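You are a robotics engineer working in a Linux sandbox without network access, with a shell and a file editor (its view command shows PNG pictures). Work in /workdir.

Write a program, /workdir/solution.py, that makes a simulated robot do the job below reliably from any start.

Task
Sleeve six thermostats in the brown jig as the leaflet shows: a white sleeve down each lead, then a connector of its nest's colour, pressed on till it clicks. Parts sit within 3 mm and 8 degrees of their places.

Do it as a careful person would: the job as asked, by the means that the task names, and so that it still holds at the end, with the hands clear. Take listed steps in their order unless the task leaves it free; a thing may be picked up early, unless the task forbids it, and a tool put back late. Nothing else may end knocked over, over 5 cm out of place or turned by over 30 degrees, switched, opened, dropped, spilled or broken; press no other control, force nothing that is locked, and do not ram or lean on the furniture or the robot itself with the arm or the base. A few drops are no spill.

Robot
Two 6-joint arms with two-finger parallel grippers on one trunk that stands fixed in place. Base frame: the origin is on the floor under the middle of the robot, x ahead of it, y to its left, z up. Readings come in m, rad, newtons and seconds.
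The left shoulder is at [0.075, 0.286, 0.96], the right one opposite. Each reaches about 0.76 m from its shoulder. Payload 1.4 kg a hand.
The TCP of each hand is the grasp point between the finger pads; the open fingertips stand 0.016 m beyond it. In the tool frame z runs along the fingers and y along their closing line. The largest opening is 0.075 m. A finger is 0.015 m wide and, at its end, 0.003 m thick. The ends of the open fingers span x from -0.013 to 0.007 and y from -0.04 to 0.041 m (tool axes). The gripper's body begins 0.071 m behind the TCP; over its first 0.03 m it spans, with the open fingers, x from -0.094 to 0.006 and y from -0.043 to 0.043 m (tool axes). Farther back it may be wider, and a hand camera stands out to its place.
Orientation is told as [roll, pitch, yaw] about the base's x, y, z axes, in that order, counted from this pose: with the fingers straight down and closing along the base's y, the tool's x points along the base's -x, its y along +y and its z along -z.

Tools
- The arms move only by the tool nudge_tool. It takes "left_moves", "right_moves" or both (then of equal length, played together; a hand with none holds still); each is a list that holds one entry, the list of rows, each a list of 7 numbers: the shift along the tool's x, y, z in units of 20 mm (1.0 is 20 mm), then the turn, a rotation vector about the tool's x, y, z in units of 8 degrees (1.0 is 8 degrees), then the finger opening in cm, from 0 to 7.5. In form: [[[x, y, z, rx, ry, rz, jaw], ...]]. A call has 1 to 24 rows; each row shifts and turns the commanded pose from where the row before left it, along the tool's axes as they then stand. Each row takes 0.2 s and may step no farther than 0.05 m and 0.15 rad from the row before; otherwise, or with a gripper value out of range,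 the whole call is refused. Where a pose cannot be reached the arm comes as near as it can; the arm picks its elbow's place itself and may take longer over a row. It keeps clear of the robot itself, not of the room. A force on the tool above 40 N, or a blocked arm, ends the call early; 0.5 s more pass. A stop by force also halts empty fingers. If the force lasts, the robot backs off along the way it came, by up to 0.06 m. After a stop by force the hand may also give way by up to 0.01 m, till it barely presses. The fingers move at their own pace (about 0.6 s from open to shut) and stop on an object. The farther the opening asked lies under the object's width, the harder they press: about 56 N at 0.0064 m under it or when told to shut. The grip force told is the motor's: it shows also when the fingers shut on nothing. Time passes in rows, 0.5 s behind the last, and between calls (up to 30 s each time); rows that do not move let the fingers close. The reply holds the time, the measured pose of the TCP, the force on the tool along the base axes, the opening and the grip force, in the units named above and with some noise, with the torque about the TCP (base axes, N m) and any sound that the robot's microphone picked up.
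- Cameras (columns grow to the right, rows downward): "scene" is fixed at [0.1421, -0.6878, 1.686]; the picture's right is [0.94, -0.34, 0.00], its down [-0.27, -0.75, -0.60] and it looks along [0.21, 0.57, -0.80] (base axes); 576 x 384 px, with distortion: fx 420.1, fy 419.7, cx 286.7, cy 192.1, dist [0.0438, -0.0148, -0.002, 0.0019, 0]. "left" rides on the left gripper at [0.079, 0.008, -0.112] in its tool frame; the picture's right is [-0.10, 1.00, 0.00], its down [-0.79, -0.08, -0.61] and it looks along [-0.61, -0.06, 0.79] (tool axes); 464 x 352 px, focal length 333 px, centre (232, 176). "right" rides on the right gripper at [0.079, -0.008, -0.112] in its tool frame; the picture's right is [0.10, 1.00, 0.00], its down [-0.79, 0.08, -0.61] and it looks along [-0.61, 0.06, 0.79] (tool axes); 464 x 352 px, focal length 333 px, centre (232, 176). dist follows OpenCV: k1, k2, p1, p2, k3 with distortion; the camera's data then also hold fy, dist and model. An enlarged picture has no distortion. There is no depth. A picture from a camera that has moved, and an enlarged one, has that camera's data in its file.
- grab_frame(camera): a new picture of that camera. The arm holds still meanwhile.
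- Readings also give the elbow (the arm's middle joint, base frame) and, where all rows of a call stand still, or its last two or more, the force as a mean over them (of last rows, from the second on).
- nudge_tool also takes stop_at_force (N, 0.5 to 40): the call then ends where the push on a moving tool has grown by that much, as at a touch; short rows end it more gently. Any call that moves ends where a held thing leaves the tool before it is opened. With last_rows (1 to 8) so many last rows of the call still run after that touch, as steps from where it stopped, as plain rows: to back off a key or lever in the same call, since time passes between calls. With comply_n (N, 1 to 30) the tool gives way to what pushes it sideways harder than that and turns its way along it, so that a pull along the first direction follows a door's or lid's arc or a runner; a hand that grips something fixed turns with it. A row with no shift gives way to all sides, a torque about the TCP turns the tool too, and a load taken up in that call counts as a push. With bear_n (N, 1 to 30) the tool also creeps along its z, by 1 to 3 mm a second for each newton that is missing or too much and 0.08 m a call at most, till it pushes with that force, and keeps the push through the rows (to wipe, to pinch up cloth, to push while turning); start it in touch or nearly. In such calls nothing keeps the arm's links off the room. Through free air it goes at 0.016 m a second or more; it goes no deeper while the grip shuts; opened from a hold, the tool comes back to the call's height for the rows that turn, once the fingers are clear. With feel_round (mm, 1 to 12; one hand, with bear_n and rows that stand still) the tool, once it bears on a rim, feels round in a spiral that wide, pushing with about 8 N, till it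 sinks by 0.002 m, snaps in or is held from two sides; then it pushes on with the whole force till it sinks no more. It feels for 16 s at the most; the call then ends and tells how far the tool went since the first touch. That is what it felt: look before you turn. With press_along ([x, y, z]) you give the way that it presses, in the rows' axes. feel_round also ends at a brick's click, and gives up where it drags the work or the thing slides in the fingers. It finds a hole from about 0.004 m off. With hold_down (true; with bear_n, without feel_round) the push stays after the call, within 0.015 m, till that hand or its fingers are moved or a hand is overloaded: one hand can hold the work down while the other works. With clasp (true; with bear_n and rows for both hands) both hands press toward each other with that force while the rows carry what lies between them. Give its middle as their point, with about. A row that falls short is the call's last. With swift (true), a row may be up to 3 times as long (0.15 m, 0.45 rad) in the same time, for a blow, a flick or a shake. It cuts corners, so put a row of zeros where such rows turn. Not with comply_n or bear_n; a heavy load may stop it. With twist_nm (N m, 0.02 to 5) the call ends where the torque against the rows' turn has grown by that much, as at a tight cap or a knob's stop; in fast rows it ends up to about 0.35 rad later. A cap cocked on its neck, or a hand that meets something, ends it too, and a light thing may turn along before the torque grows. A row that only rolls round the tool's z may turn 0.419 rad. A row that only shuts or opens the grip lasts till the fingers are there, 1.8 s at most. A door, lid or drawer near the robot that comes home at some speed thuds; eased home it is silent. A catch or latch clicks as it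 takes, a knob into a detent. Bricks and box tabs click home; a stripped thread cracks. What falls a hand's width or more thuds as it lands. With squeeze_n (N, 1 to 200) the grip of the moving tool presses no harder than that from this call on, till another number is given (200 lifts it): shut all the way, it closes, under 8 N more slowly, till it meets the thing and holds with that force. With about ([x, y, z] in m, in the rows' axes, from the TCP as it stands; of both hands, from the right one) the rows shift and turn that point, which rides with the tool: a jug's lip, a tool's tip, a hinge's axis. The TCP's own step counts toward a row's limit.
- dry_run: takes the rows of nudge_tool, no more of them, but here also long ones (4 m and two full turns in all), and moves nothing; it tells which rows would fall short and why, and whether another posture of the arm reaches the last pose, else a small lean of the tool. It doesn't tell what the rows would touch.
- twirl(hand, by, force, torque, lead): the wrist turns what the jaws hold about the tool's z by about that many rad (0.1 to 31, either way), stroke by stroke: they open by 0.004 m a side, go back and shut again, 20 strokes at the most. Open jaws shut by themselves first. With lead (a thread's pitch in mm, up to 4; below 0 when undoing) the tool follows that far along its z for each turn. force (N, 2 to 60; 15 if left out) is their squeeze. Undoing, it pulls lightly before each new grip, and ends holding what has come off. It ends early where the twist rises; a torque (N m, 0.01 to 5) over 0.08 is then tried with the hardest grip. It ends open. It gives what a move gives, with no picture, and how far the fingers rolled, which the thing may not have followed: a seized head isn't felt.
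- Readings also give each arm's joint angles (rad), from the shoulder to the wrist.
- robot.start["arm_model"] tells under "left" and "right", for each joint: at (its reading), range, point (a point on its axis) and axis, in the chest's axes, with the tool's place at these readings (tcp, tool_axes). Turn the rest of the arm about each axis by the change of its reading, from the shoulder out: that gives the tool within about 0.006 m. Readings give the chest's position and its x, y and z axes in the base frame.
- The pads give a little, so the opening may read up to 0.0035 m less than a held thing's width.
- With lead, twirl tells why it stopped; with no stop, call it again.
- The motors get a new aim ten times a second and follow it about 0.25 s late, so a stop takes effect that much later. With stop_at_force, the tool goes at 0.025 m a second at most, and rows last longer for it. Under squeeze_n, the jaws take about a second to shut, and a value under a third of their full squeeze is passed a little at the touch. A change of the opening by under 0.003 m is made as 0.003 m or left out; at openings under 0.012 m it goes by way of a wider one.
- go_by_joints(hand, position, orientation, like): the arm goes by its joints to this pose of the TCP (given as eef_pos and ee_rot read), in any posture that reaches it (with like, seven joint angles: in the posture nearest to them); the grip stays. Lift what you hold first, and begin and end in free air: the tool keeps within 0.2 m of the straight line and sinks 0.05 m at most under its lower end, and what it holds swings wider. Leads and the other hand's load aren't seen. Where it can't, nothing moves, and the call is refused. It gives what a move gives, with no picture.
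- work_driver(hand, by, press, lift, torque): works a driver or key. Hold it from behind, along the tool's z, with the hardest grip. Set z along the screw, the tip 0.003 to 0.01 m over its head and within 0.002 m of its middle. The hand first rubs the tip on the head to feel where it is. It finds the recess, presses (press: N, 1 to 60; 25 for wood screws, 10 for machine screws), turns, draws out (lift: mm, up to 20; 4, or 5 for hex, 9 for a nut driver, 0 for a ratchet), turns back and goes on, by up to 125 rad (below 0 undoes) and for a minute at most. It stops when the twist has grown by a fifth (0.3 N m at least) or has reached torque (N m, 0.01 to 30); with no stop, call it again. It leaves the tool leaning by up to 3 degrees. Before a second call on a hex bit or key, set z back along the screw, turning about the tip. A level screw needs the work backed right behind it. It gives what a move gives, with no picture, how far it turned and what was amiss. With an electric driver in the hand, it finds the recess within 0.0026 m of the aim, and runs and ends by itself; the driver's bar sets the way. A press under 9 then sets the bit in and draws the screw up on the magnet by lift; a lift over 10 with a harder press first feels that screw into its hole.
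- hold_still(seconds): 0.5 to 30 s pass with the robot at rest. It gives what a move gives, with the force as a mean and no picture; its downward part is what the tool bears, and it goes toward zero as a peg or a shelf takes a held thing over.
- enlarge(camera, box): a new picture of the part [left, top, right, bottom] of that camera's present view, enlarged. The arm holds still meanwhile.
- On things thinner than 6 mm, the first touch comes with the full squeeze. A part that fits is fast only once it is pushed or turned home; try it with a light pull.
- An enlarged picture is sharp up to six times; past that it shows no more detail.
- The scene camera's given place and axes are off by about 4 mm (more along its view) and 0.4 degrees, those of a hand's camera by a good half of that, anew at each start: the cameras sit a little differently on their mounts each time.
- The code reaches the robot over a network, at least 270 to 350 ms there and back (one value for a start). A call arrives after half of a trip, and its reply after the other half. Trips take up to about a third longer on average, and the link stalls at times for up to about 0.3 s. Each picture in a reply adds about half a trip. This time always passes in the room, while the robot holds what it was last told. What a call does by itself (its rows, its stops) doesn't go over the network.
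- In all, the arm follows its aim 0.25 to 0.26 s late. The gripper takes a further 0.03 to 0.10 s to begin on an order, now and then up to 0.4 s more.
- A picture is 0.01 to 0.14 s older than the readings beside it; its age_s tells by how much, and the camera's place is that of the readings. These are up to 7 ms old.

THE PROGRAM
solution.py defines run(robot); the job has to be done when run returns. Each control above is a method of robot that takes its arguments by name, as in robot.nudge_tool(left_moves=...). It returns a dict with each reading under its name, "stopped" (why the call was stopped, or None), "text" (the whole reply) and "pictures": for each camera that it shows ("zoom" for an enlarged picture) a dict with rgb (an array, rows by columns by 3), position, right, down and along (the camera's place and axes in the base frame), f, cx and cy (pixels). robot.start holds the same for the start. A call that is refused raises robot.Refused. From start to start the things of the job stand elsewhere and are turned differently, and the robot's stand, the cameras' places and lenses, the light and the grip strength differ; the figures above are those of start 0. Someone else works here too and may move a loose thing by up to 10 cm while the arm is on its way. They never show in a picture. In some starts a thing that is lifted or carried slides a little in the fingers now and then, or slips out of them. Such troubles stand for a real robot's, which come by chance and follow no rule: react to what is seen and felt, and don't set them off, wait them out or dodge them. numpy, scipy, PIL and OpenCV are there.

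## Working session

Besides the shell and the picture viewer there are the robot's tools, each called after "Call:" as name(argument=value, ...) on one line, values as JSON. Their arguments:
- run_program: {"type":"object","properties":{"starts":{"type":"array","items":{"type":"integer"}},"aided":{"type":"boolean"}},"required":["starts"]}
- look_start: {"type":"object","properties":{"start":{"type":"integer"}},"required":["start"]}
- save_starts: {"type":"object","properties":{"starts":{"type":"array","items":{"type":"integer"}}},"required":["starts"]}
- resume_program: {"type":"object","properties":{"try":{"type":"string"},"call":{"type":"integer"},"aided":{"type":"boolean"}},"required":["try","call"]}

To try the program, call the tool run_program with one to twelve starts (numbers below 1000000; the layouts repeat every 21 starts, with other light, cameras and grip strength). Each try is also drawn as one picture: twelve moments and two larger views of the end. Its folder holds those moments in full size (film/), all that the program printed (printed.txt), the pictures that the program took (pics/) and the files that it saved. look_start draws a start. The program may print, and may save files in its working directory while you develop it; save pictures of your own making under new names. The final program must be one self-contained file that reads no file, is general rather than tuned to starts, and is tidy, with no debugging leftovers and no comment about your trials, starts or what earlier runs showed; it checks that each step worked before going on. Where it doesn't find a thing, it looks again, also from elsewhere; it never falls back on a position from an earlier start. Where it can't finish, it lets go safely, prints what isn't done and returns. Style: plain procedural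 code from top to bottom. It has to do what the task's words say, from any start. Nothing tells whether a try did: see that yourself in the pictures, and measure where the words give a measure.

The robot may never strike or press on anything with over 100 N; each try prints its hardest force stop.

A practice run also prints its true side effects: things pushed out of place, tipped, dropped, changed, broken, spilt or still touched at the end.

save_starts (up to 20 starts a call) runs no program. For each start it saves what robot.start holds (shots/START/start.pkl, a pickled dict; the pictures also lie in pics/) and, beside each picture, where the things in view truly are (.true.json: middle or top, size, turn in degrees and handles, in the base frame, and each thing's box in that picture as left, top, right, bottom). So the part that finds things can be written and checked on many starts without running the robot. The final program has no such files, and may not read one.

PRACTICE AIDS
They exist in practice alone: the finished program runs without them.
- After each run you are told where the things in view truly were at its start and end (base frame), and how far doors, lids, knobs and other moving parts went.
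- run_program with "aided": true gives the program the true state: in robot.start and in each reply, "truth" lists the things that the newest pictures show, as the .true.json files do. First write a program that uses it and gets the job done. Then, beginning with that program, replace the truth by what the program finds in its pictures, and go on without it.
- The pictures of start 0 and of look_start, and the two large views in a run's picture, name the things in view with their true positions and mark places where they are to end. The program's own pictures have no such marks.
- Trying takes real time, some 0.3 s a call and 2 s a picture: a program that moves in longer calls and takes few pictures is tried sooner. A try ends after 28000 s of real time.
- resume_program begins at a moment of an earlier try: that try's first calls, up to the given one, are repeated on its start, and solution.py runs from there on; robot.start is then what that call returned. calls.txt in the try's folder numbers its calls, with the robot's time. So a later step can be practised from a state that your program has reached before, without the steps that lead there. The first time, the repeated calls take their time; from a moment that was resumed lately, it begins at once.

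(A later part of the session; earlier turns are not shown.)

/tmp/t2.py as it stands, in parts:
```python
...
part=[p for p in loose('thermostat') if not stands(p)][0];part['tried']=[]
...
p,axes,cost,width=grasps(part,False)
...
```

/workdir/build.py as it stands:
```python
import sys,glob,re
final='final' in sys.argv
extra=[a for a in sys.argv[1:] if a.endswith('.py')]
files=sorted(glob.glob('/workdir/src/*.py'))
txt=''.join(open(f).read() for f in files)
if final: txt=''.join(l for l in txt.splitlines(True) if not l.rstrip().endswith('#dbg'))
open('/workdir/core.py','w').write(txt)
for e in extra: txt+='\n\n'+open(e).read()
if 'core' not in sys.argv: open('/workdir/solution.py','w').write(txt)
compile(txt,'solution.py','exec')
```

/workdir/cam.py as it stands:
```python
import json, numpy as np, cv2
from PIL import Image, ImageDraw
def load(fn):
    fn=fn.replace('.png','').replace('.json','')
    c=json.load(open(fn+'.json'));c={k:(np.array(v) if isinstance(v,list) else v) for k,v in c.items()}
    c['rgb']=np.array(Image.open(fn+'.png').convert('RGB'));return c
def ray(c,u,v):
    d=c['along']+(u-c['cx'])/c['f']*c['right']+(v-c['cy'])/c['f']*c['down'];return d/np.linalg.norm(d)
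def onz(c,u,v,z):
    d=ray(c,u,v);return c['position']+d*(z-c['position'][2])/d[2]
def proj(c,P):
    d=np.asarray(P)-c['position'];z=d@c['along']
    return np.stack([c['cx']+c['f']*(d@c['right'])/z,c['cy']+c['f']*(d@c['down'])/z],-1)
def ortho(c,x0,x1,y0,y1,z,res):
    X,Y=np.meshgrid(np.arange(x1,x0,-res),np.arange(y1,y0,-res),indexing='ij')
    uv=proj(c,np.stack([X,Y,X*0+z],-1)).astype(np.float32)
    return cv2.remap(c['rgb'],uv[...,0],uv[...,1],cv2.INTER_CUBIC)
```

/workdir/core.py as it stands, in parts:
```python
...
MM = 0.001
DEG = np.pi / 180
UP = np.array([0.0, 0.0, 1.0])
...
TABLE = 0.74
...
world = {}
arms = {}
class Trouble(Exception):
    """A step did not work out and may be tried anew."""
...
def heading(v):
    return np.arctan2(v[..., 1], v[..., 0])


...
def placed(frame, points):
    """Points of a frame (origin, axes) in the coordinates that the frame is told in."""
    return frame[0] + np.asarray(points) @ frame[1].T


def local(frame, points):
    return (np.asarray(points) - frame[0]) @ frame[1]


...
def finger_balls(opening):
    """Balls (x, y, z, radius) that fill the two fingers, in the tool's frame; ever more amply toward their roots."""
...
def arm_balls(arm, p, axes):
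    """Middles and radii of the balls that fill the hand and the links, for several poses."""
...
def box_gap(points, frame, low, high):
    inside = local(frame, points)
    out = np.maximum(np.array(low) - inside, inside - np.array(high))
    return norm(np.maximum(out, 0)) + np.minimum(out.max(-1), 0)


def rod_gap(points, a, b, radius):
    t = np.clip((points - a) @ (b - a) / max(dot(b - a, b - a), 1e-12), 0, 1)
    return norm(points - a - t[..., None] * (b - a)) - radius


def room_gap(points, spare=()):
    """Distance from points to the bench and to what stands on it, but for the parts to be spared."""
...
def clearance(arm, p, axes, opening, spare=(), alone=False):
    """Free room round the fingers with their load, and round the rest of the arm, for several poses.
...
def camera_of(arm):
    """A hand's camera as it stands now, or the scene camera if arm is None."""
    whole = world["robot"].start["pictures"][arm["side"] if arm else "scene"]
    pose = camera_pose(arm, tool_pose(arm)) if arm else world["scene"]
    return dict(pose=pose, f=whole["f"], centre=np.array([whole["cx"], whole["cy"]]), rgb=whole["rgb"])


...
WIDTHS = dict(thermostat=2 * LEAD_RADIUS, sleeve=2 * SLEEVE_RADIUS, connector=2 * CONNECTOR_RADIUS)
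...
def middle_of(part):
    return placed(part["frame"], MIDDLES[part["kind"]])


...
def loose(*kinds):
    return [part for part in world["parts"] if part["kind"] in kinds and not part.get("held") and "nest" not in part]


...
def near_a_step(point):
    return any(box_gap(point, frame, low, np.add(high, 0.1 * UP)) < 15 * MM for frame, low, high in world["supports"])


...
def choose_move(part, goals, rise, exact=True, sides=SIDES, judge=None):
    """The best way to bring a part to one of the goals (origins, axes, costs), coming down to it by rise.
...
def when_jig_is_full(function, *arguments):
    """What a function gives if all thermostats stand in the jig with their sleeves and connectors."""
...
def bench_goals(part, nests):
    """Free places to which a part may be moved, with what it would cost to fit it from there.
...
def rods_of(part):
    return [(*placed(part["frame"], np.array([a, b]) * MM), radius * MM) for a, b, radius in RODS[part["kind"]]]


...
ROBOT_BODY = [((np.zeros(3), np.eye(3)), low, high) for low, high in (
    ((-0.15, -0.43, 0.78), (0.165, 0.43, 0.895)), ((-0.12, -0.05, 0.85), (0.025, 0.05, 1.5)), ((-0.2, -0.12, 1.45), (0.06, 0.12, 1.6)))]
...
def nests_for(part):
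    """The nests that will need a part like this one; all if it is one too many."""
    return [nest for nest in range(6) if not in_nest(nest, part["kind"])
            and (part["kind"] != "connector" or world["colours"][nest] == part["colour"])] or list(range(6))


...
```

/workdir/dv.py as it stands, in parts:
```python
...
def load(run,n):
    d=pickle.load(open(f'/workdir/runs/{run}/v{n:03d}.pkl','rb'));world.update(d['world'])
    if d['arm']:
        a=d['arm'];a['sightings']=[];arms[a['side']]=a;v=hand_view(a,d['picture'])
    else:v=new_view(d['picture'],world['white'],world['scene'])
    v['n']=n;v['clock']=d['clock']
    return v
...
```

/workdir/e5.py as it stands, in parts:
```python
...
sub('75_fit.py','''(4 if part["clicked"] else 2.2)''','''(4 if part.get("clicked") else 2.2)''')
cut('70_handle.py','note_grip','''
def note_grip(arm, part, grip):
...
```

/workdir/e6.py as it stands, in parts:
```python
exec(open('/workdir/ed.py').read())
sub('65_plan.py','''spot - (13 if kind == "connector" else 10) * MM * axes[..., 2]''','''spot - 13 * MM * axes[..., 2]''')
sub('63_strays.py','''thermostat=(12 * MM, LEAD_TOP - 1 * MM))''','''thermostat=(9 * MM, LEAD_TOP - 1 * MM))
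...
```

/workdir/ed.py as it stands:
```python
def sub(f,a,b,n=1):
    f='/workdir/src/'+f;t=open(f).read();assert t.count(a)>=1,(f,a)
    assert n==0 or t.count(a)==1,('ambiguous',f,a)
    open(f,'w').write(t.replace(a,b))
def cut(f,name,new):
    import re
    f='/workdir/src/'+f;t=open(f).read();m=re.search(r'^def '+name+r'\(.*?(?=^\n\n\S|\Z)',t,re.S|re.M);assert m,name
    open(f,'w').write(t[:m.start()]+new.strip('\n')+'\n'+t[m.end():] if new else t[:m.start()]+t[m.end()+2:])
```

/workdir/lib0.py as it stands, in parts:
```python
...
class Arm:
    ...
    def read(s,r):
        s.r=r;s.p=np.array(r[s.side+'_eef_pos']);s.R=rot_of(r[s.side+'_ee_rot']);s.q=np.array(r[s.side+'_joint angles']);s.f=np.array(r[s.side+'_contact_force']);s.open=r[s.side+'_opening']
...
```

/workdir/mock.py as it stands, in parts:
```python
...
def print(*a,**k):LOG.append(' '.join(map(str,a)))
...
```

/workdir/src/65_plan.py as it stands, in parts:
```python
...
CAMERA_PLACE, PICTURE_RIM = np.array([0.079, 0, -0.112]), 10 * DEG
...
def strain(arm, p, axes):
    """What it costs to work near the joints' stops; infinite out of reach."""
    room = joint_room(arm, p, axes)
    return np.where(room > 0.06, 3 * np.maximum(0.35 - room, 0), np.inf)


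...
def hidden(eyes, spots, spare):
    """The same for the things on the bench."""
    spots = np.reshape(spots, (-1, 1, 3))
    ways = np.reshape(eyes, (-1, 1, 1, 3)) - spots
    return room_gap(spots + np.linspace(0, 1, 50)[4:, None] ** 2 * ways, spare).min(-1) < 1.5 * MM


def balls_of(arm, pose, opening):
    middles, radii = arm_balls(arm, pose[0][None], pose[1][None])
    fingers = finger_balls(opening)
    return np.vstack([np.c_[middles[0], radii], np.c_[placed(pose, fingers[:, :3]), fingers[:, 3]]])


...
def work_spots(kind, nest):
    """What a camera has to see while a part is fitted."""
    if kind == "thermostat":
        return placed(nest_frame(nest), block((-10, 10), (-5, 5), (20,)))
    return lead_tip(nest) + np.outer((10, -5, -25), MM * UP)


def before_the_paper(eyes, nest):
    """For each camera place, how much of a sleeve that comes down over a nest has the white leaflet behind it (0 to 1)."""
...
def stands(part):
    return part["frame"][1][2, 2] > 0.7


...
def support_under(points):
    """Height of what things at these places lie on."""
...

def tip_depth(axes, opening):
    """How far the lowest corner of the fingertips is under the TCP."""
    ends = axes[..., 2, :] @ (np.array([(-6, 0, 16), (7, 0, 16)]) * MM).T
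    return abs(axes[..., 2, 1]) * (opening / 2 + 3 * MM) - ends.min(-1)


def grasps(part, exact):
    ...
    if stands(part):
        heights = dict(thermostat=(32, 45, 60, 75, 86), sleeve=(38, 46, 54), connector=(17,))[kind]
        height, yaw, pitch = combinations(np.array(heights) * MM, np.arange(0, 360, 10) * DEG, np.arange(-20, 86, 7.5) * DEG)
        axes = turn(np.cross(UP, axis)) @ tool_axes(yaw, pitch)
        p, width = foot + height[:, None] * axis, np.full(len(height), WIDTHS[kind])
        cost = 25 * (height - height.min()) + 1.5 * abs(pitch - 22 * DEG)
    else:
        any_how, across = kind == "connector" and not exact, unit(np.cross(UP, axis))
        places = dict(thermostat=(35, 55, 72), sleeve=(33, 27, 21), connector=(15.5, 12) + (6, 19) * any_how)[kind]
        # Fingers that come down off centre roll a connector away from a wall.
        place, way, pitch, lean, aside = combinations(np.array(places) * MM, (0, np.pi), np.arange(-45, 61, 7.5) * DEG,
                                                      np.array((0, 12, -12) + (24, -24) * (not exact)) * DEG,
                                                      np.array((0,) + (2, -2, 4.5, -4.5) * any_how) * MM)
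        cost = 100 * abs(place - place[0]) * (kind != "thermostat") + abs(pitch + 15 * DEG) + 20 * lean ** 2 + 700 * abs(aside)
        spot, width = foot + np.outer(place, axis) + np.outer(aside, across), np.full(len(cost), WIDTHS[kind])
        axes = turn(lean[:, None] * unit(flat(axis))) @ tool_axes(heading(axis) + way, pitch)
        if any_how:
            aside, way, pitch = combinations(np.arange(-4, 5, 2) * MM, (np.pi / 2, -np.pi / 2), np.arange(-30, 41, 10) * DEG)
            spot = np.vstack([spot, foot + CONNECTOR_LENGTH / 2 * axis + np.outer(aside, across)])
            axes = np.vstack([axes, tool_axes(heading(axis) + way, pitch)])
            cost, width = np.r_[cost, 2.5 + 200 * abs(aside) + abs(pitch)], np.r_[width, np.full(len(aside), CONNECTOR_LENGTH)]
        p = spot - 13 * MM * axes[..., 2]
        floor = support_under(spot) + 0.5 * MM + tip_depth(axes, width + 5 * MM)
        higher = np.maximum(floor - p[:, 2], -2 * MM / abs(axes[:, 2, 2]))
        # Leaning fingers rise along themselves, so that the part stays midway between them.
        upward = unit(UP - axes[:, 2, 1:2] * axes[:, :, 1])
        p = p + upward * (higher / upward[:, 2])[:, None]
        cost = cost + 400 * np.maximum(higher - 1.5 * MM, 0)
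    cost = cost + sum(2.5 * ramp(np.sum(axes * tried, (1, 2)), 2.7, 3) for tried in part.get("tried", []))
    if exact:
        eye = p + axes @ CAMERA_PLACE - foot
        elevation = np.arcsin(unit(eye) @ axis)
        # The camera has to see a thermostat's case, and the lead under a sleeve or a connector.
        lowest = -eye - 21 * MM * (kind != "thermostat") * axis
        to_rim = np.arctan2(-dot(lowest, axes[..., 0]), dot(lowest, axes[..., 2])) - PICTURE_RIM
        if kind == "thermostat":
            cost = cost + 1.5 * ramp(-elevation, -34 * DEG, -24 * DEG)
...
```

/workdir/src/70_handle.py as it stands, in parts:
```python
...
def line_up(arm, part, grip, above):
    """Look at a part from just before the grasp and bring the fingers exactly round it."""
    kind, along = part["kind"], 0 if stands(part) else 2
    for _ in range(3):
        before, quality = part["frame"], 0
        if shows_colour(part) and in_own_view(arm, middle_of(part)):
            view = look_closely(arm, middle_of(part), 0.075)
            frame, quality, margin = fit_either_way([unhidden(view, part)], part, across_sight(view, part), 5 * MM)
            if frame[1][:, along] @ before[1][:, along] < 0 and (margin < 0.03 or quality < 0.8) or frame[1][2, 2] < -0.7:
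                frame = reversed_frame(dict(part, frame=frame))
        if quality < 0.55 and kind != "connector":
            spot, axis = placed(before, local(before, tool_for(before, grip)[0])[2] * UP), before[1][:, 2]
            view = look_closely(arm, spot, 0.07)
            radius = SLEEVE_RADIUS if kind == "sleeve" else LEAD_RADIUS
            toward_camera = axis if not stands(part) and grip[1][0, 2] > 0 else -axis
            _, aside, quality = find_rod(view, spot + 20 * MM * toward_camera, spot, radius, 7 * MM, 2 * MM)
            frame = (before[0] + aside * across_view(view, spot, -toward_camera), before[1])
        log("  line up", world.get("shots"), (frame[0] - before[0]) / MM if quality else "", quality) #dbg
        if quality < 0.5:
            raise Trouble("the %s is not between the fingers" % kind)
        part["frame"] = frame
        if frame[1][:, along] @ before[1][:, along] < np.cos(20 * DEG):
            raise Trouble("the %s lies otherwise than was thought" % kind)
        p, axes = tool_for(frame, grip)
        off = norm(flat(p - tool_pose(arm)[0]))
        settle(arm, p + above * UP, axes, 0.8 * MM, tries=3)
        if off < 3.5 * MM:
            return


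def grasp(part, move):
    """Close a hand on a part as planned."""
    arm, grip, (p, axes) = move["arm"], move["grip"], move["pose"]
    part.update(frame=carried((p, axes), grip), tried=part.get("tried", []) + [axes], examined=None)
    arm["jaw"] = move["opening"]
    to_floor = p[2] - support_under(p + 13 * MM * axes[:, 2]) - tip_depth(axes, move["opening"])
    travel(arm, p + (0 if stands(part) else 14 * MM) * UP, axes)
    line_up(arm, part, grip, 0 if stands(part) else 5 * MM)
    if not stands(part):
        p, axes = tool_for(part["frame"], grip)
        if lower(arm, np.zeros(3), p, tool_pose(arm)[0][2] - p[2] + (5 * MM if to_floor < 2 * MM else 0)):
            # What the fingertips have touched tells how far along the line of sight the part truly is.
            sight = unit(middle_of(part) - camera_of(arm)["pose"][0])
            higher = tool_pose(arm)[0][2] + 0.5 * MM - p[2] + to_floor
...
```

```bash
cd /workdir && cat > /tmp/e.py <<'EOF'
exec(open('/workdir/ed.py').read())
sub('65_plan.py','''        floor = support_under(spot) + 0.5 * MM + tip_depth(axes, width + 5 * MM)
''','''        floor = floor_under(spot) + 0.5 * MM + tip_depth(axes, width + 5 * MM)
''')
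sub('65_plan.py','''def tip_depth(''','''def floor_under(points):
    """The same for places that may be low beside the jig or the holder."""
    height = support_under(points)
    return np.where(height < points[..., 2] + 3 * MM, height, TABLE)


def tip_depth(''')
sub('65_plan.py','''        cost = cost + 400 * np.maximum(higher - 1.5 * MM, 0)
''','''        cost = cost + np.where(higher < 6 * MM, 400 * np.maximum(higher - 1.5 * MM, 0), np.inf)
''')
sub('70_handle.py','support_under(p + 13 * MM * axes[:, 2])','floor_under(p + 13 * MM * axes[:, 2])')
EOF
python3 /tmp/e.py; python3 build.py core; cat > /tmp/t3.py <<'EOF'
exec(open('/workdir/dv.py').read())
L=pickle.load(open('/workdir/layouts.pkl','rb'))
for k in sorted(L):
    w,a=pickle.loads(L[k]);world.clear();world.update(w);arms.clear();arms.update(a)
    for p in loose('connector'):
        line=placed(p['frame'],np.outer(np.linspace(0,20,5),MM*UP))
        g=[(box_gap(line,b[0],b[1],np.add(b[2],0.05*UP*(i>3))).min()-4.5*MM)*1000 for i,b in enumerate(world['boxes'])]
        if min(g)<16:print(k,p['colour'],(middle_of(p)*1000).round(),'box',int(np.argmin(g)),'gap %.1f'%min(g), 'stands'*stands(p))
print(len(world['boxes']))
EOF
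python3 /tmp/t3.py; grep -n "boxes" src/50_bench.py
```

```text
Traceback (most recent call last):
  File "/tmp/t3.py", line 4, in <module>
    w,a=pickle.loads(L[k]);world.clear();world.update(w);arms.clear();arms.update(a)
    ^^^
ValueError: too many values to unpack (expected 2)
```

```bash
cd /workdir && grep -n "layouts.pkl" -A4 mock.py | cut -c1-200 | head -12; tail -4 mk_layouts.py | cut -c1-200; grep -n "boxes\|supports\|screens" src/50_bench.py src/80_start.py | cut -c1-220
```

```text
55:    w,a,st=pickle.loads(pickle.load(open('/workdir/layouts.pkl','rb'))[s%100])
56-    class R:start=st;Refused=KeyError
57-    world.clear();world.update(w,robot=R,clock=0,doubted=set(),forgotten=[]);world['boxes']=ROBOT_BODY+world['boxes'][1:];arms.clear();arms.update(a)
58-    rng=np.random.default_rng(s)
59-    world['colours']=list(rng.permutation(['red','blue','yellow']*2))
    for p in P:p['detail']=1000
    print(s,len(P),np.round(jig[0][:2],3),np.round(yaw/DEG),end=' | ')
    L[s]=pickle.dumps(({k:v for k,v in world.items() if k!='robot'},arms,{'pictures':{k:{a:v[a] for a in('rgb','f','cx','cy')} for k,v in st['pictures'].items()}}))
pickle.dump(L,open('layouts.pkl','wb'))
src/80_start.py:12:    world.update(robot=robot, boxes=list(ROBOT_BODY), screens=ROBOT_BODY[:1], supports=[], parts=[], forgotten=[], doubted=set())
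src/80_start.py:76:    world["supports"] = [(jig, (-0.032, -0.156, -0.02), (0.024, 0.156, 0)), (holder, (-0.084, -0.062, -0.02), (0.084, 0.062, 0))]
src/80_start.py:79:    world["screens"] += [leaflet]
src/80_start.py:80:    world["boxes"] += [leaflet, wall] + neighbour + world["supports"]
```

```bash
cd /workdir && sed -i 's/w,a=pickle.loads(L\[k\])/w,a,_=pickle.loads(L[k])/' /tmp/t3.py && sed -i 's/0.05\*UP\*(i>3)/0.05*UP*(i>=len(world["boxes"])-2)/' /tmp/t3.py && python3 /tmp/t3.py; cat src/80_start.py | sed -n 60,96p
```

```text
def find_bench():
    """Find the jig, the holder with its sleeves and the leaflet, and mark what the arms must keep away from."""
    colours = seek(sight_jig)
    if colours is None:
        raise Trouble("the jig was not found")
    jig, world["colours"] = world["jig"], colours
    holder = world["holder"] = seek(sight_holder)
    if holder is None:
        raise Trouble("the sleeves were not found")
    x = seek(lambda: find_leaflet(look(None)))
    if x is None:
        raise Trouble("the leaflet was not found, so the way past it is unknown")
    log("leaflet", local(jig, level_frame(x, TABLE)[0]) * 1000, wrap(x[2] - heading(jig[1][:, 0])) / DEG) #dbg
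    width, height = LEAFLET_SIZE[0] / 2 + 5 * MM, LEAFLET_SIZE[1] + 5 * MM
    leaflet = ((level_frame(x, TABLE)[0], yawed(x[2]) @ turn([0, LEAFLET_LEAN, 0])), (-4 * MM, -width, 0), (0.2, width, height))
    world["supports"] = [(jig, (-0.032, -0.156, -0.02), (0.024, 0.156, 0)), (holder, (-0.084, -0.062, -0.02), (0.084, 0.062, 0))]
    wall = (jig, (0.41, -2, -0.1), (1, 2, 2))
    neighbour = [(jig, (-0.15, NEIGHBOUR, -0.1), (1, 2, 0.04)), (jig, (0.08, 0.52, -0.1), (1, 2, 0.27))]
    world["screens"] += [leaflet]
    world["boxes"] += [leaflet, wall] + neighbour + world["supports"]
    world["parts"] += [dict(kind="sleeve", hole=hole, frame=(placed(holder, hole - HOLE_DEPTH * UP), holder[1]))
                       for hole in HOLDER_SLEEVES]


def true_up(arm):
    """Look at the jig from several sides, to learn how the hand truly stands."""
    sights = []
    for y in (0, 0.06, -0.06, 0, 0.1, -0.1):
        if len(arm["sightings"]) < 3:
            target = placed(world["jig"], (0, y, 0))
            view = go_and_look(arm, target, (), sights, 0.025 if arm["sightings"] else 0.06)
            log("true up", arm["side"], view["n"], view.get("located"), view.get("fit", [0])[:2]) #dbg
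            sights.append(unit(target - view["pose"][0]))
    if not arm["sightings"]:
        raise Trouble("the %s hand's camera does not see the jig" % arm["side"])
    park(arm)Traceback (most recent call last):
  File "/tmp/t3.py", line 8, in <module>
    if min(g)<16:print(k,p['colour'],(middle_of(p)*1000).round(),'box',int(np.argmin(g)),'gap %.1f'%min(g), 'stands'*stands(p))
                                                                                                            ~~~~~~~~^~~~~~~~~~
TypeError: can't multiply sequence by non-int of type 'numpy.bool'
```

```bash
cd /workdir && sed -i "s/'stands'\*stands(p)/'stands'*bool(stands(p))/" /tmp/t3.py && python3 /tmp/t3.py
```

```text
0 red [478. -56. 758.] box 5 gap -29.0 
1 yellow [ 490. -116.  755.] box 5 gap -26.4 
1 blue [ 457. -238.  744.] box 6 gap -8.5 
1 red [ 466. -119.  758.] box 5 gap -17.5 
2 blue [459. -30. 759.] box 5 gap -20.7 
2 yellow [427.  16. 745.] box 5 gap 13.2 
3 yellow [471. 146. 758.] box 5 gap -28.5 
5 red [489. -73. 753.] box 5 gap -23.5 
5 yellow [ 506. -119.  759.] box 5 gap -9.6 
5 blue [ 506. -274.  745.] box 5 gap 14.0 
5 red [ 459. -166.  758.] box 5 gap -25.2 
6 blue [ 281. -602.  744.] box 6 gap 2.5 
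6 red [ 320. -379.  744.] box 5 gap 8.8 
7 red [ 437. -234.  759.] box 5 gap -27.3 
7 blue [ 188. -575.  745.] box 6 gap 2.4 
7 yellow [ 390. -367.  745.] box 5 gap 11.6 
7 red [ 313. -348.  758.] box 5 gap -23.6 
8 red [ 515. -139.  759.] box 5 gap -29.5 
8 blue [ 330. -286.  745.] box 5 gap 11.6 
9 red [ 518. -116.  745.] box 5 gap 6.8 
9 yellow [ 557. -129.  745.] box 6 gap 7.6 
9 blue [ 560. -286.  745.] box 6 gap 5.0 
9 red [459. -23. 758.] box 5 gap -25.0 
10 yellow [429. -75. 745.] box 5 gap 10.8 
10 yellow [518. -51. 745.] box 5 gap 1.0 
11 red [ 273. -376.  758.] box 5 gap -23.3 
12 red [ 582. -128.  745.] box 6 gap 2.9 
12 blue [465. -73. 758.] box 5 gap -19.7 
12 red [463.  39. 759.] box 5 gap -17.1 
13 yellow [ 525. -246.  745.] box 5 gap 1.9 
13 yellow [ 595. -282.  744.] box 6 gap 6.3 
14 red [ 444. -235.  745.] box 6 gap 3.0 
14 blue [533. -32. 745.] box 5 gap 9.0 
14 red [ 467. -124.  759.] box 5 gap -22.7 
14 yellow [468. -28. 758.] box 5 gap -22.3 
15 blue [ 308. -577.  745.] box 6 gap 13.5 
15 yellow [ 352. -323.  757.] box 5 gap -30.9 
15 red [ 276. -364.  758.] box 5 gap -23.4 
16 blue [438. -72. 745.] box 5 gap 2.1 
16 red [ 523. -182.  744.] box 5 gap 10.4 
17 blue [ 351. -263.  745.] box 5 gap 4.8 
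17 red [ 362. -464.  744.] box 6 gap 7.8 
18 yellow [ 442. -277.  745.] box 6 gap 5.0 
18 red [468. -21. 758.] box 5 gap -16.0 
19 red [ 549. -169.  745.] box 6 gap 13.9 
19 blue [480. -73. 753.] box 5 gap -23.5 
7
```

```bash
cd /workdir && cat > /tmp/t4.py <<'EOF'
exec(open('/workdir/dv.py').read())
import sys
L=pickle.load(open('/workdir/layouts.pkl','rb'))
for k in map(int,sys.argv[1:]):
    w,a,_=pickle.loads(L[k]);world.clear();world.update(w);arms.clear();arms.update(a);world['boxes']=ROBOT_BODY+world['boxes'][1:]
    for p in loose('connector'):
        line=placed(p['frame'],np.outer(np.linspace(0,20,5),MM*UP))
        g=[(box_gap(line,b[0],b[1],np.add(b[2],0.05*UP)).min()-4.5*MM)*1000 for b in world['supports']]
        if g[1]<8 or -2<g[0]<6:
            ax=world['holder'][1].T@p['frame'][1][:,2]
            def f():
                m=choose_move(p,bench_goals(p,list(range(6))),0.02,False)
                if not m:return None
                return 'cost %.1f'%m['cost'],m['arm']['side'],'grip',(local(p['frame'],m['pose'][0])*1000).round(1).tolist(),'z',(p['frame'][1].T@m['pose'][1][:,2]).round(2).tolist(),'open %.0f'%(m['opening']*1000)
            print(k,p['colour'],(local(world['holder'],middle_of(p))*1000).round(),'ang %.0f'%(heading(ax)/DEG),'gap',np.round(g,1),when_jig_is_full(f))
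EOF
python3 /tmp/t4.py 1 6 7 9 10 12 & python3 /tmp/t4.py 13 14 16 17 18 > /tmp/o2; wait; cat /tmp/o2
```

```text
1 blue [-58.  67. -16.] ang 95 gap [12.  -8.5] ('cost 2.7', 'right', 'grip', [-14.2, 3.0, 19.0], 'z', [0.98, -0.21, -0.0], 'open 20')
6 blue [ 59.  79. -16.] ang 104 gap [49.6  2.5] ('cost 0.6', 'right', 'grip', [-13.8, -0.0, 18.9], 'z', [0.97, 0.0, -0.26], 'open 20')
7 blue [ 24. -69. -15.] ang 1 gap [158.1   2.4] ('cost 3.9', 'right', 'grip', [-11.5, -4.0, 13.0], 'z', [1.0, 0.0, -0.0], 'open 37')
9 yellow [ 42.  76. -15.] ang 167 gap [41.3  7.6] ('cost 2.1', 'right', 'grip', [-12.9, 0.0, 22.0], 'z', [0.87, 0.0, -0.5], 'open 14')
9 blue [ 45. -81. -15.] ang -74 gap [170.2   5. ] ('cost 0.7', 'right', 'grip', [-12.3, 0.0, 13.8], 'z', [0.99, -0.0, 0.13], 'open 20')
10 yellow [  8. 160. -15.] ang 73 gap [ 1. 84.] ('cost 9.9', 'right', 'grip', [-15.1, -6.7, 11.1], 'z', [0.72, 0.32, 0.61], 'open 14')
12 red [ 67.  77. -15.] ang -127 gap [61.8  2.9] ('cost 2.9', 'right', 'grip', [-14.5, -3.1, 9.4], 'z', [0.94, 0.2, -0.26], 'open 20')
13 yellow [ 10. 109. -15.] ang 77 gap [ 1.9 32.8] ('cost 3.2', 'right', 'grip', [-11.5, 0.0, 13.0], 'z', [1.0, 0.0, -0.0], 'open 37')
13 yellow [ 80.  73. -16.] ang 0 gap [69.3  6.3] ('cost 5.3', 'right', 'grip', [-15.2, 5.2, 10.5], 'z', [0.9, -0.19, 0.38], 'open 14')
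14 red [-71.  70. -15.] ang 178 gap [67.4  3. ] ('cost 4.3', 'right', 'grip', [-12.5, -1.7, 13.0], 'z', [0.98, -0.17, -0.0], 'open 37')
16 blue [-77. 283. -15.] ang 56 gap [  2.1 207.7] ('cost 3.2', 'left', 'grip', [-13.9, 2.9, 4.3], 'z', [0.97, -0.21, 0.13], 'open 14')
17 blue [-81. 217. -15.] ang 4 gap [  4.8 150.1] ('cost 0.9', 'right', 'grip', [-12.9, 0.0, 9.0], 'z', [0.87, 0.0, 0.5], 'open 20')
17 red [ 69.  83. -16.] ang 60 gap [67.9  7.8] ('cost 0.1', 'right', 'grip', [-13.0, -0.0, 18.9], 'z', [0.97, -0.0, -0.26], 'open 20')
18 yellow [-73. -72. -15.] ang 176 gap [163.4   5. ] ('cost 2.9', 'right', 'grip', [-11.5, -0.0, 13.0], 'z', [1.0, 0.0, -0.0], 'open 37')
```

```bash
cd /workdir && cat > /tmp/t5.py <<'EOF'
exec(open('/workdir/dv.py').read())
def state(run,n):
    w,a=pickle.load(open(f'/workdir/runs/{run}/end.pkl','rb'));arms.update(a);return load(run,n)
for n in (521,555,564):
    v=state('037_start7',n)
    p=[q for q in loose('connector') if q['colour']=='blue' and middle_of(q)[1]<-0.5][0];p['tried']=[]
    print(n,(local(world['holder'],middle_of(p))*1000).round(1),(world['holder'][1].T@p['frame'][1][:,2]).round(2))
    m=choose_move(p,bench_goals(p,nests_for(p)),0.02,False)
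    print(m and ('cost %.1f'%m['cost'],m['arm']['side'],'grip',(local(p['frame'],m['pose'][0])*1000).round(1).tolist(),'z',(p['frame'][1].T@m['pose'][1][:,2]).round(2).tolist(),'x',(p['frame'][1].T@m['pose'][1][:,0]).round(2).tolist(),'open %.0f'%(m['opening']*1000)))
EOF
python3 /tmp/t5.py; grep "holder" runs/037_start7/log.txt | cut -c1-100 | head; grep -h "holder" runs/036*/log.txt | awk '{print $4,$5,$6,$7}' | awk 'NR%6==1' | tr '\n' ';'; grep -n "HOLDER_EDGES" -A3 src/50_bench.py | head -20
```

```text
521 [ 24.8 -67.7 -15.5] [ 1.    0.02 -0.  ]
('cost 4.5', 'right', 'grip', [12.0, 4.0, 13.0], 'z', [-1.0, 0.0, 0.0], 'x', [-0.0, -1.0, -0.0], 'open 37')
555 [ 23.6 -69.9 -15.5] [ 1.    0.01 -0.  ]
('cost 3.9', 'right', 'grip', [12.0, 4.0, 13.0], 'z', [-1.0, 0.0, 0.0], 'x', [-0.0, -1.0, -0.0], 'open 37')
564 [ 23.7 -69.9 -15.5] [ 1.    0.01 -0.  ]
('cost 3.9', 'right', 'grip', [12.0, 4.0, 13.0], 'z', [-1.0, 0.0, 0.0], 'x', [-0.0, -1.0, -0.0], 'open 37')
  19.9 holder [  29.85 -257.59    6.  ] 0.78
1427.7 holder 300 [2.05 1.54] 0.63
1506.9 holder 311 [1.54 2.38] 0.79
1564.6 holder 328 [ 1.06 -0.04] 0.78
1655.3 holder 339 [1.85 1.79] 0.74
1768.9 holder 354 [1.89 1.32] 0.6
1953.7 holder 397 [2.17 1.38] 0.67
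29.95 -254.72 6. ];[-1.36 -2.45] 0.86 ;[-1.26 -1.79] 0.74 ;[-0.15 2.33] 0.69 ;[-0.47 -0.18] 0.75 ;[ 0.01 -0.1 ];[0.05 0.9 ] 0.69;30.06 -255.47 6. ];[ 0.36 -0.06] 0.67;[-0.61 -1.46] 0.72 ;[0. 0.61] 0.74 ;[-0.08 1.77] 0.73 ;10:HOLDER_EDGES = np.vstack([edge_box((-84 * MM, 84 * MM), (-62 * MM, 62 * MM), 0, (24, 18))]
11-                         + [edge_ring(middle, 5.3 * MM, 12) for middle in HOLDER_HOLES])
12-LEAFLET_SIZE, LEAFLET_LEAN = (0.421, 0.304), 29.5 * DEG
13-
```

```bash
cd /workdir && cat > /tmp/e.py <<'EOF'
exec(open('/workdir/ed.py').read())
sub('65_plan.py','''400 * np.maximum(higher - 1.5 * MM, 0), np.inf)
''','''400 * np.maximum(higher - 1.5 * MM, 0), np.inf)
        if near_a_step(middle_of(part)):
            cost = cost + 2.5 * out_of_sight(p + 5 * MM * UP + axes @ CAMERA_PLACE, part)
''')
sub('65_plan.py','''def balls_of(''','''def out_of_sight(eyes, part):
    return hidden(eyes, middle_of(part) + 1.5 * MM * UP, [part])[:, 0]


def balls_of(''')
sub('70_handle.py','''        if quality < 0.5:
            raise Trouble("the %s is not between''','''        if quality < 0.5 and kind == "connector" and out_of_sight(camera_of(arm)["pose"][0], part).any():
            frame = before
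        elif quality < 0.5:
            raise Trouble("the %s is not between''')
EOF
python3 /tmp/e.py; python3 build.py core; python3 /tmp/t5.py; cat >> /tmp/t2.py <<'EOF'
a=arms['right'];st=cost+strain(a,p,axes)+strain(a,p+0.025*UP,axes);ok=np.flatnonzero(np.isfinite(st))
near,far=clearance(a,p[ok]+2*MM*UP,axes[ok],0.008,[part],True)
print('near',np.percentile(near,[0,50,100])*1000,'far',np.percentile(far,[0,50,90,100])*1000, a['load'] is None)
m,r=arm_balls(a,p[ok],axes[ok])
for i,b in enumerate(world['boxes']):print(i,np.percentile((box_gap(m,*b)-r).min(1),[0,50,100])*1000)
print(ROBOT_BODY)
EOF
python3 /tmp/t2.py | tail -10 | cut -c1-400
```

```text
521 [ 24.8 -67.7 -15.5] [ 1.    0.02 -0.  ]
('cost 4.8', 'right', 'grip', [13.1, 8.4, 13.0], 'z', [-0.94, -0.34, 0.0], 'x', [0.34, -0.94, -0.0], 'open 37')
555 [ 23.6 -69.9 -15.5] [ 1.    0.01 -0.  ]
('cost 4.1', 'right', 'grip', [12.8, 6.3, 13.0], 'z', [-0.98, -0.17, 0.0], 'x', [0.17, -0.98, -0.0], 'open 37')
564 [ 23.7 -69.9 -15.5] [ 1.    0.01 -0.  ]
('cost 4.1', 'right', 'grip', [12.8, 6.3, 13.0], 'z', [-0.98, -0.17, 0.0], 'x', [0.17, -0.98, -0.0], 'open 37')
6 [452.17 541.52 628.93]
7 [-24.7   56.36 168.65]
8 [ 48.11  99.85 158.55]
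[((array([0., 0., 0.]), array([[1., 0., 0.],
       [0., 1., 0.],
       [0., 0., 1.]])), (-0.15, -0.43, 0.78), (0.165, 0.43, 0.895)), ((array([0., 0., 0.]), array([[1., 0., 0.],
       [0., 1., 0.],
       [0., 0., 1.]])), (-0.12, -0.05, 0.85), (0.025, 0.05, 1.5)), ((array([0., 0., 0.]), array([[1., 0., 0.],
       [0., 1., 0.],
       [0., 0., 1.]])), (-0.2, -0.12, 1.45), (0.06, 0.12, 1.6))]
```

```bash
cd /workdir && python3 /tmp/t2.py | tail -14 | head -9 | cut -c1-200; python3 - <<'EOF'
import json,glob
f=glob.glob('/workdir/shots/7/pics/*scene.true.json')
d=json.load(open(f[0]))
d=d if isinstance(d,list) else list(d.values())[0]
for t in d:
    if 'bench' in str(t.get('name','')) or 'table' in str(t.get('name','')) or 'stand' in str(t.get('name','')):print(str(t)[:300])
EOF
grep -n "ROBOT_BODY" -B2 -A3 src/80_start.py | head -12 | cut -c1-200
```

```text
2 [209.6  270.64 441.51]
3 [ 56.28 210.73 378.43]
4 [248.76 384.47 575.51]
5 [363.97 433.18 519.48]
6 [452.17 541.52 628.93]
7 [-24.7   56.36 168.65]
8 [ 48.11  99.85 158.55]
[((array([0., 0., 0.]), array([[1., 0., 0.],
       [0., 1., 0.],
4-
5-# The robot's own body: the plate that the arms stand on, the pole between them, and the head.
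6:ROBOT_BODY = [((np.zeros(3), np.eye(3)), low, high) for low, high in (
7-    ((-0.15, -0.43, 0.78), (0.165, 0.43, 0.895)), ((-0.12, -0.05, 0.85), (0.025, 0.05, 1.5)), ((-0.2, -0.12, 1.45), (0.06, 0.12, 1.6)))]
8-
9-
10-def wake_up(robot):
11-    """Get to know the arms and the cameras."""
12:    world.update(robot=robot, boxes=list(ROBOT_BODY), screens=ROBOT_BODY[:1], supports=[], parts=[], forgotten=[], doubted=set())
13-    for side in SIDES:
14-        arms[side] = new_arm(side, robot.start)
15-        arms[side]["white"] = white_balance(robot.start["pictures"][side]["rgb"])Traceback (most recent call last):
  File "<stdin>", line 5, in <module>
TypeError: 'float' object is not iterable
```

```bash
cd /workdir && cat >> /tmp/t2.py <<'EOF'
print('----')
print('near',np.percentile(near,[0,50,100]).round(4)*1000,'far',np.percentile(far,[0,50,90,100]).round(4)*1000)
for i,b in enumerate(world['boxes'][:1]):
    g=box_gap(m,*b)-r;print(i,np.percentile(g.min(1),[0,50,90,100]).round(4)*1000)
for j in np.argsort(-far)[:6]:
    print(round(far[j]*1000,1),round(near[j]*1000,1),(local(part['frame'],p[ok][j])*1000).round(),axes[ok][j][:,2].round(2),axes[ok][j][:,0].round(2),'ball',g[j].argmin(),g[j].min().round(3),(room_gap(m[j],[part])-r).min().round(3))
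EOF
python3 /tmp/t2.py | sed -n '/----/,$p' | cut -c1-200
```

```text
----
near [-39.5   3.    6. ] far [-98.3 -31.6  -5.1   6.6]
0 [-100.3  -28.9   58.4   95. ]
6.6 -4.6 [ 4. 10. 29.] [-0.26  0.55 -0.79] [-0.85  0.25  0.46] ball 26 0.014 0.005
3.8 3.0 [-4. 10. 53.] [-0.31 -0.29 -0.91] [-0.84  0.53  0.12] ball 26 0.004 0.004
3.5 0.0 [ 2.  9. 48.] [-0.35  0.4  -0.85] [-0.81  0.33  0.49] ball 26 0.012 0.004
3.3 3.7 [-4. 10. 35.] [-0.2  -0.35 -0.91] [-0.87  0.49  0.  ] ball 26 0.003 0.003
1.5 4.1 [-2. 11. 33.] [-0.21 -0.12 -0.97] [-0.85  0.51  0.13] ball 26 0.007 0.002
1.4 2.8 [ 2. 10. 30.] [-0.24  0.35 -0.9 ] [-0.84  0.38  0.37] ball 26 0.012 0.001
```

```bash
cd /workdir && sed -i 's/places = dict(thermostat=(35, 55, 72), sleeve/places = dict(thermostat=(35, 23, 45, 55, 72), sleeve/' src/65_plan.py && python3 build.py core && python3 /tmp/t.py 037_start7 159 | tail -4; python3 /tmp/t.py 037_start0 131 | tail -4
```

```text
1068 [0.23 0.23 0.23 0.25 0.25]
1.394803762435913 (np.float64(11.172645487899132), 'right', array([ 304.95, -227.62,  752.  ]), array([-0.5 ,  0.87,  0.  ]), np.float64(-15.000000000000002))
1068 [0.13 0.13 0.13 0.15 0.15]
3.030611515045166 (np.float64(0.6675520002454269), 'right', array([357.06, -74.97, 740.  ]), array([0., 0., 1.]), np.float64(-37.5))
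1116 [0.15 0.15 0.15 0.15 0.15]
7.292017698287964 (np.float64(9.299503661231183), 'left', array([389.99, 150.46, 752.  ]), array([-0.5 , -0.87,  0.  ]), np.float64(7.499999999999999))
1116 [0.14 0.14 0.14 0.14 0.15]
2.1088013648986816 (np.float64(0.31504812365967383), 'left', array([371.09, 207.89, 740.  ]), array([0., 0., 1.]), np.float64(-22.5))
```

```bash
cd /workdir && cat > /tmp/e.py <<'EOF'
exec(open('/workdir/ed.py').read())
sub('65_plan.py','''        if near_a_step(middle_of(part)):
''','''        if kind == "thermostat":
            fingers = finger_balls(WIDTHS[kind] + 5 * MM)
            tips = p[:, None] + fingers[:, :3] @ axes.transpose(0, 2, 1)
            cost[np.min([rod_gap(tips, *case) - fingers[:, 3] for case in rods_of(part)[1:]], (0, 2)) < 0] = np.inf
        if near_a_step(middle_of(part)):
''')
EOF
python3 /tmp/e.py; python3 build.py core;  python3 /tmp/t.py 037_start7 159 | tail -4; python3 /tmp/t.py 037_start0 131 | tail -4; grep -n "" runs/037_start17/log.txt | awk -F: '$2+0>1150 && $2+0<1720' | grep -v " rod \|lower\|over\b\|lead \|either\|streaks" | cut -c1-170 | head -50
```

```text
1068 [0.23 0.23 0.23 0.25 0.25]
1.2689075469970703 (np.float64(13.963714194536315), 'right', array([ 304.95, -227.62,  752.  ]), array([-0.5 ,  0.87,  0.  ]), np.float64(-7.499999999999999))
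1068 [0.13 0.13 0.13 0.15 0.15]
2.718120813369751 (np.float64(0.6675520002454269), 'right', array([357.06, -74.97, 740.  ]), array([0., 0., 1.]), np.float64(-37.5))
1116 [0.15 0.15 0.15 0.15 0.15]
6.812192916870117 (np.float64(9.299503661231183), 'left', array([389.99, 150.46, 752.  ]), array([-0.5 , -0.87,  0.  ]), np.float64(7.499999999999999))
1116 [0.14 0.14 0.14 0.14 0.15]
2.720061779022217 (np.float64(0.31504812365967383), 'left', array([371.09, 207.89, 740.  ]), array([0., 0., 1.]), np.float64(-22.5))
341:1188.5 holder 210 [1.54 1.43] 0.62
342:1188.5 TAKE sleeve None right cost 0.56 pitch 25.0 grip [ 0.  0. 38.] 25.0
343:1198.0   line up 211 [-0.08  0.96  0.  ] 0.93
344:1203.3 shut sleeve 3.6
345:1205.7 FIT sleeve 4 0.51 25.22
347:1218.5       end 1.2 -1.25 0.81
349:1218.5       end 1.2 0.71 0.5
352:1218.5   foot [ 2.27 -0.28 17.02] [ 0.57 -0.09]
354:1221.1       end 1.2 0.75 0.51
357:1221.1   foot [0.17 0.2  3.88] [ 0.09 -0.09]
370:1232.9   foot [-0.09  0.33 -9.26] [ 0.01 -0.11]
371:1232.9 on lead? [-0.09  0.33 -9.26]
383:1253.8   verify sleeve 219 0.92 0.65
384:1253.8 VERIFIED sleeve 4 [np.True_]
385:1258.5 holder 221 [1.86 2.12] 0.63
386:1258.5 TAKE sleeve None right cost 0.56 pitch 25.0 grip [ 0.  0. 38.] 25.0
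387:1268.8   line up 222 [ 0.05 -0.74  0.  ] 0.93
388:1274.0 shut sleeve 4.0
389:1276.4 FIT sleeve 2 0.49 25.29
391:1290.6       end 1.2 0.31 0.61
393:1290.6       end 1.2 -0.42 0.53
396:1290.6   foot [-0.9  -0.19 14.92] [-0.07  0.17]
398:1296.6       end 1.2 0.15 0.61
401:1296.6   foot [0.64 0.08 3.79] [-0.28 -0.1 ]
414:1309.6   foot [-0.48  0.12 -9.38] [-0.23 -0.05]
415:1309.6 on lead? [-0.48  0.12 -9.38]
428:1331.6   verify sleeve 230 0.92 0.61
429:1331.6 VERIFIED sleeve 2 [np.True_]
430:1336.8 holder 232 [1.63 1.34] 0.72
431:1336.8 TAKE sleeve None right cost 0.56 pitch 25.0 grip [ 0.  0. 38.] 25.0
432:1347.6   line up 233 [-0.02  0.32  0.  ] 0.92
433:1352.9 shut sleeve 3.6
434:1360.5    TEXT nudge_tool ['heard: thud']
435:1361.7 DROPPED ON PURPOSE sleeve [ 309.98 -487.57  879.33]
436:1361.7 TROUBLE: dropped
438:1361.7 LOST sleeve [ 309.98 -487.57  879.33]
439:1369.2 holder 235 [1.51 1.6 ] 0.73
440:1369.2 TAKE sleeve None right cost 0.56 pitch 25.0 grip [ 0.  0. 38.] 25.0
441:1378.6   line up 236 [-0.01  0.14  0.  ] 0.88
442:1383.9 shut sleeve 3.6
443:1386.3 FIT sleeve 5 0.55 25.68
445:1399.3       end 1.2 -0.73 0.72
447:1399.3       end 1.2 -0.61 0.63
450:1399.3   foot [ 1.49 -0.48 15.91] [-0.25  0.13]
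452:1404.3       end 1.2 5.87 0.52
455:1404.3   foot [-0.26  0.26  6.15] [-0.68 -0.1 ]
469:1419.7   foot [ -0.08  -0.24 -13.01] [0.19 0.15]
470:1419.7 on lead? [ -0.08  -0.24 -13.01]
481:1439.4   verify sleeve 244 0.92 0.68
482:1439.4 VERIFIED sleeve 5 [np.True_]
```

```bash
cd /workdir && grep -n "" runs/037_start17/log.txt | awk -F: '$2+0>1440 && $2+0<1800' | grep -v " rod \|lower\|over\b\|lead \|either\|streaks\| end \|foot" | cut -c1-190 | head -30; grep -n "DROPPED" runs/037_start17/log.txt; ls runs/037_start17/ | grep -c pkl; python3 - <<'EOF'
import pickle,glob
for n in range(244,275):
    try:
        v=pickle.load(open(f'/workdir/runs/037_start17/v{n:03d}.pkl','rb'))
        print(n,end=' ')
    except Exception as e:print(e);break
EOF
```

```text
506:1467.2 STRAY [ 288.57 -558.66  765.    311.6  -489.11  765.  ] ('sleeve', array([ 290., -556.,  762.,  310., -493.,  762.]))
508:1470.7 STRAY [ 311.47 -599.06  745.    328.39 -487.49  765.  ] None
510:1502.8 STRAY [ 330.78 -484.62  765.    318.01 -562.37  745.  ] None
512:1563.0 STRAY [ 456.02 -241.61  759.    477.7  -220.64  759.  ] None
532:1604.7 TAKE sleeve None right cost 1.48 pitch -22.5 grip [ 0.01 15.08 31.97] 16.0
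533:1617.7    TEXT nudge_tool ['stopped in row 4 (right hand): the force on the tool passed its limit at 43 N (the readings are from after the stop); the commanded pose is now the measured o
534:1619.2 STOPPED right stopped in row 4 (right hand): the force on the tool passed its limit at 43 N (the readings are from after the stop); the commanded pose is now the measured one [-2.
535:1619.2 TROUBLE: the right arm was stopped on its way
544:1629.0 TAKE sleeve None right cost 1.48 pitch -22.5 grip [-0.01 15.08 31.97] 16.0
545:1639.1   line up 295 [-1.97  0.63 -0.09] 0.88
550:1648.2   touch [0.05 0.64 4.33]
551:1650.7 shut sleeve 3.6
552:1653.1 FIT sleeve 1 0.03 67.13
579:1693.6 on lead? [ 0.44 -0.53 -7.63]
587:1709.9   verify sleeve 303 0.93 0.58
588:1709.9 VERIFIED sleeve 1 [np.True_]
589:1709.9 SEARCH sleeve
591:1731.5 STRAY [ 310.54 -599.66  745.    328.37 -488.07  765.  ] None
593:1737.9 STRAY [ 323.98 -493.15  765.    359.66 -520.18  745.  ] None
595:1758.9 STRAY [ 320.08 -494.    765.    419.65 -490.78  745.  ] None
597:1769.8 STRAY [ 560.91 -375.74  745.    599.13 -340.94  745.  ] None
599:1797.4 STRAY [ 394.94 -291.76  759.    494.91 -189.18  759.  ] None
122: 396.4 DROPPED ON PURPOSE thermostat [ 601.52 -141.35  879.89]
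180: 619.0 DROPPED ON PURPOSE thermostat [ 350.98 -104.82  874.59]
326:1018.8 DROPPED ON PURPOSE sleeve [ 329.52 -495.7   875.79]
435:1361.7 DROPPED ON PURPOSE sleeve [ 309.98 -487.57  879.33]
712:2097.0 DROPPED ON PURPOSE connector [444.45 -91.26 920.34]
463
244 245 246 247 248 249 250 251 252 253 254 255 256 257 258 259 260 261 262 263 264 265 266 267 268 269 270 271 272 273 274 
```

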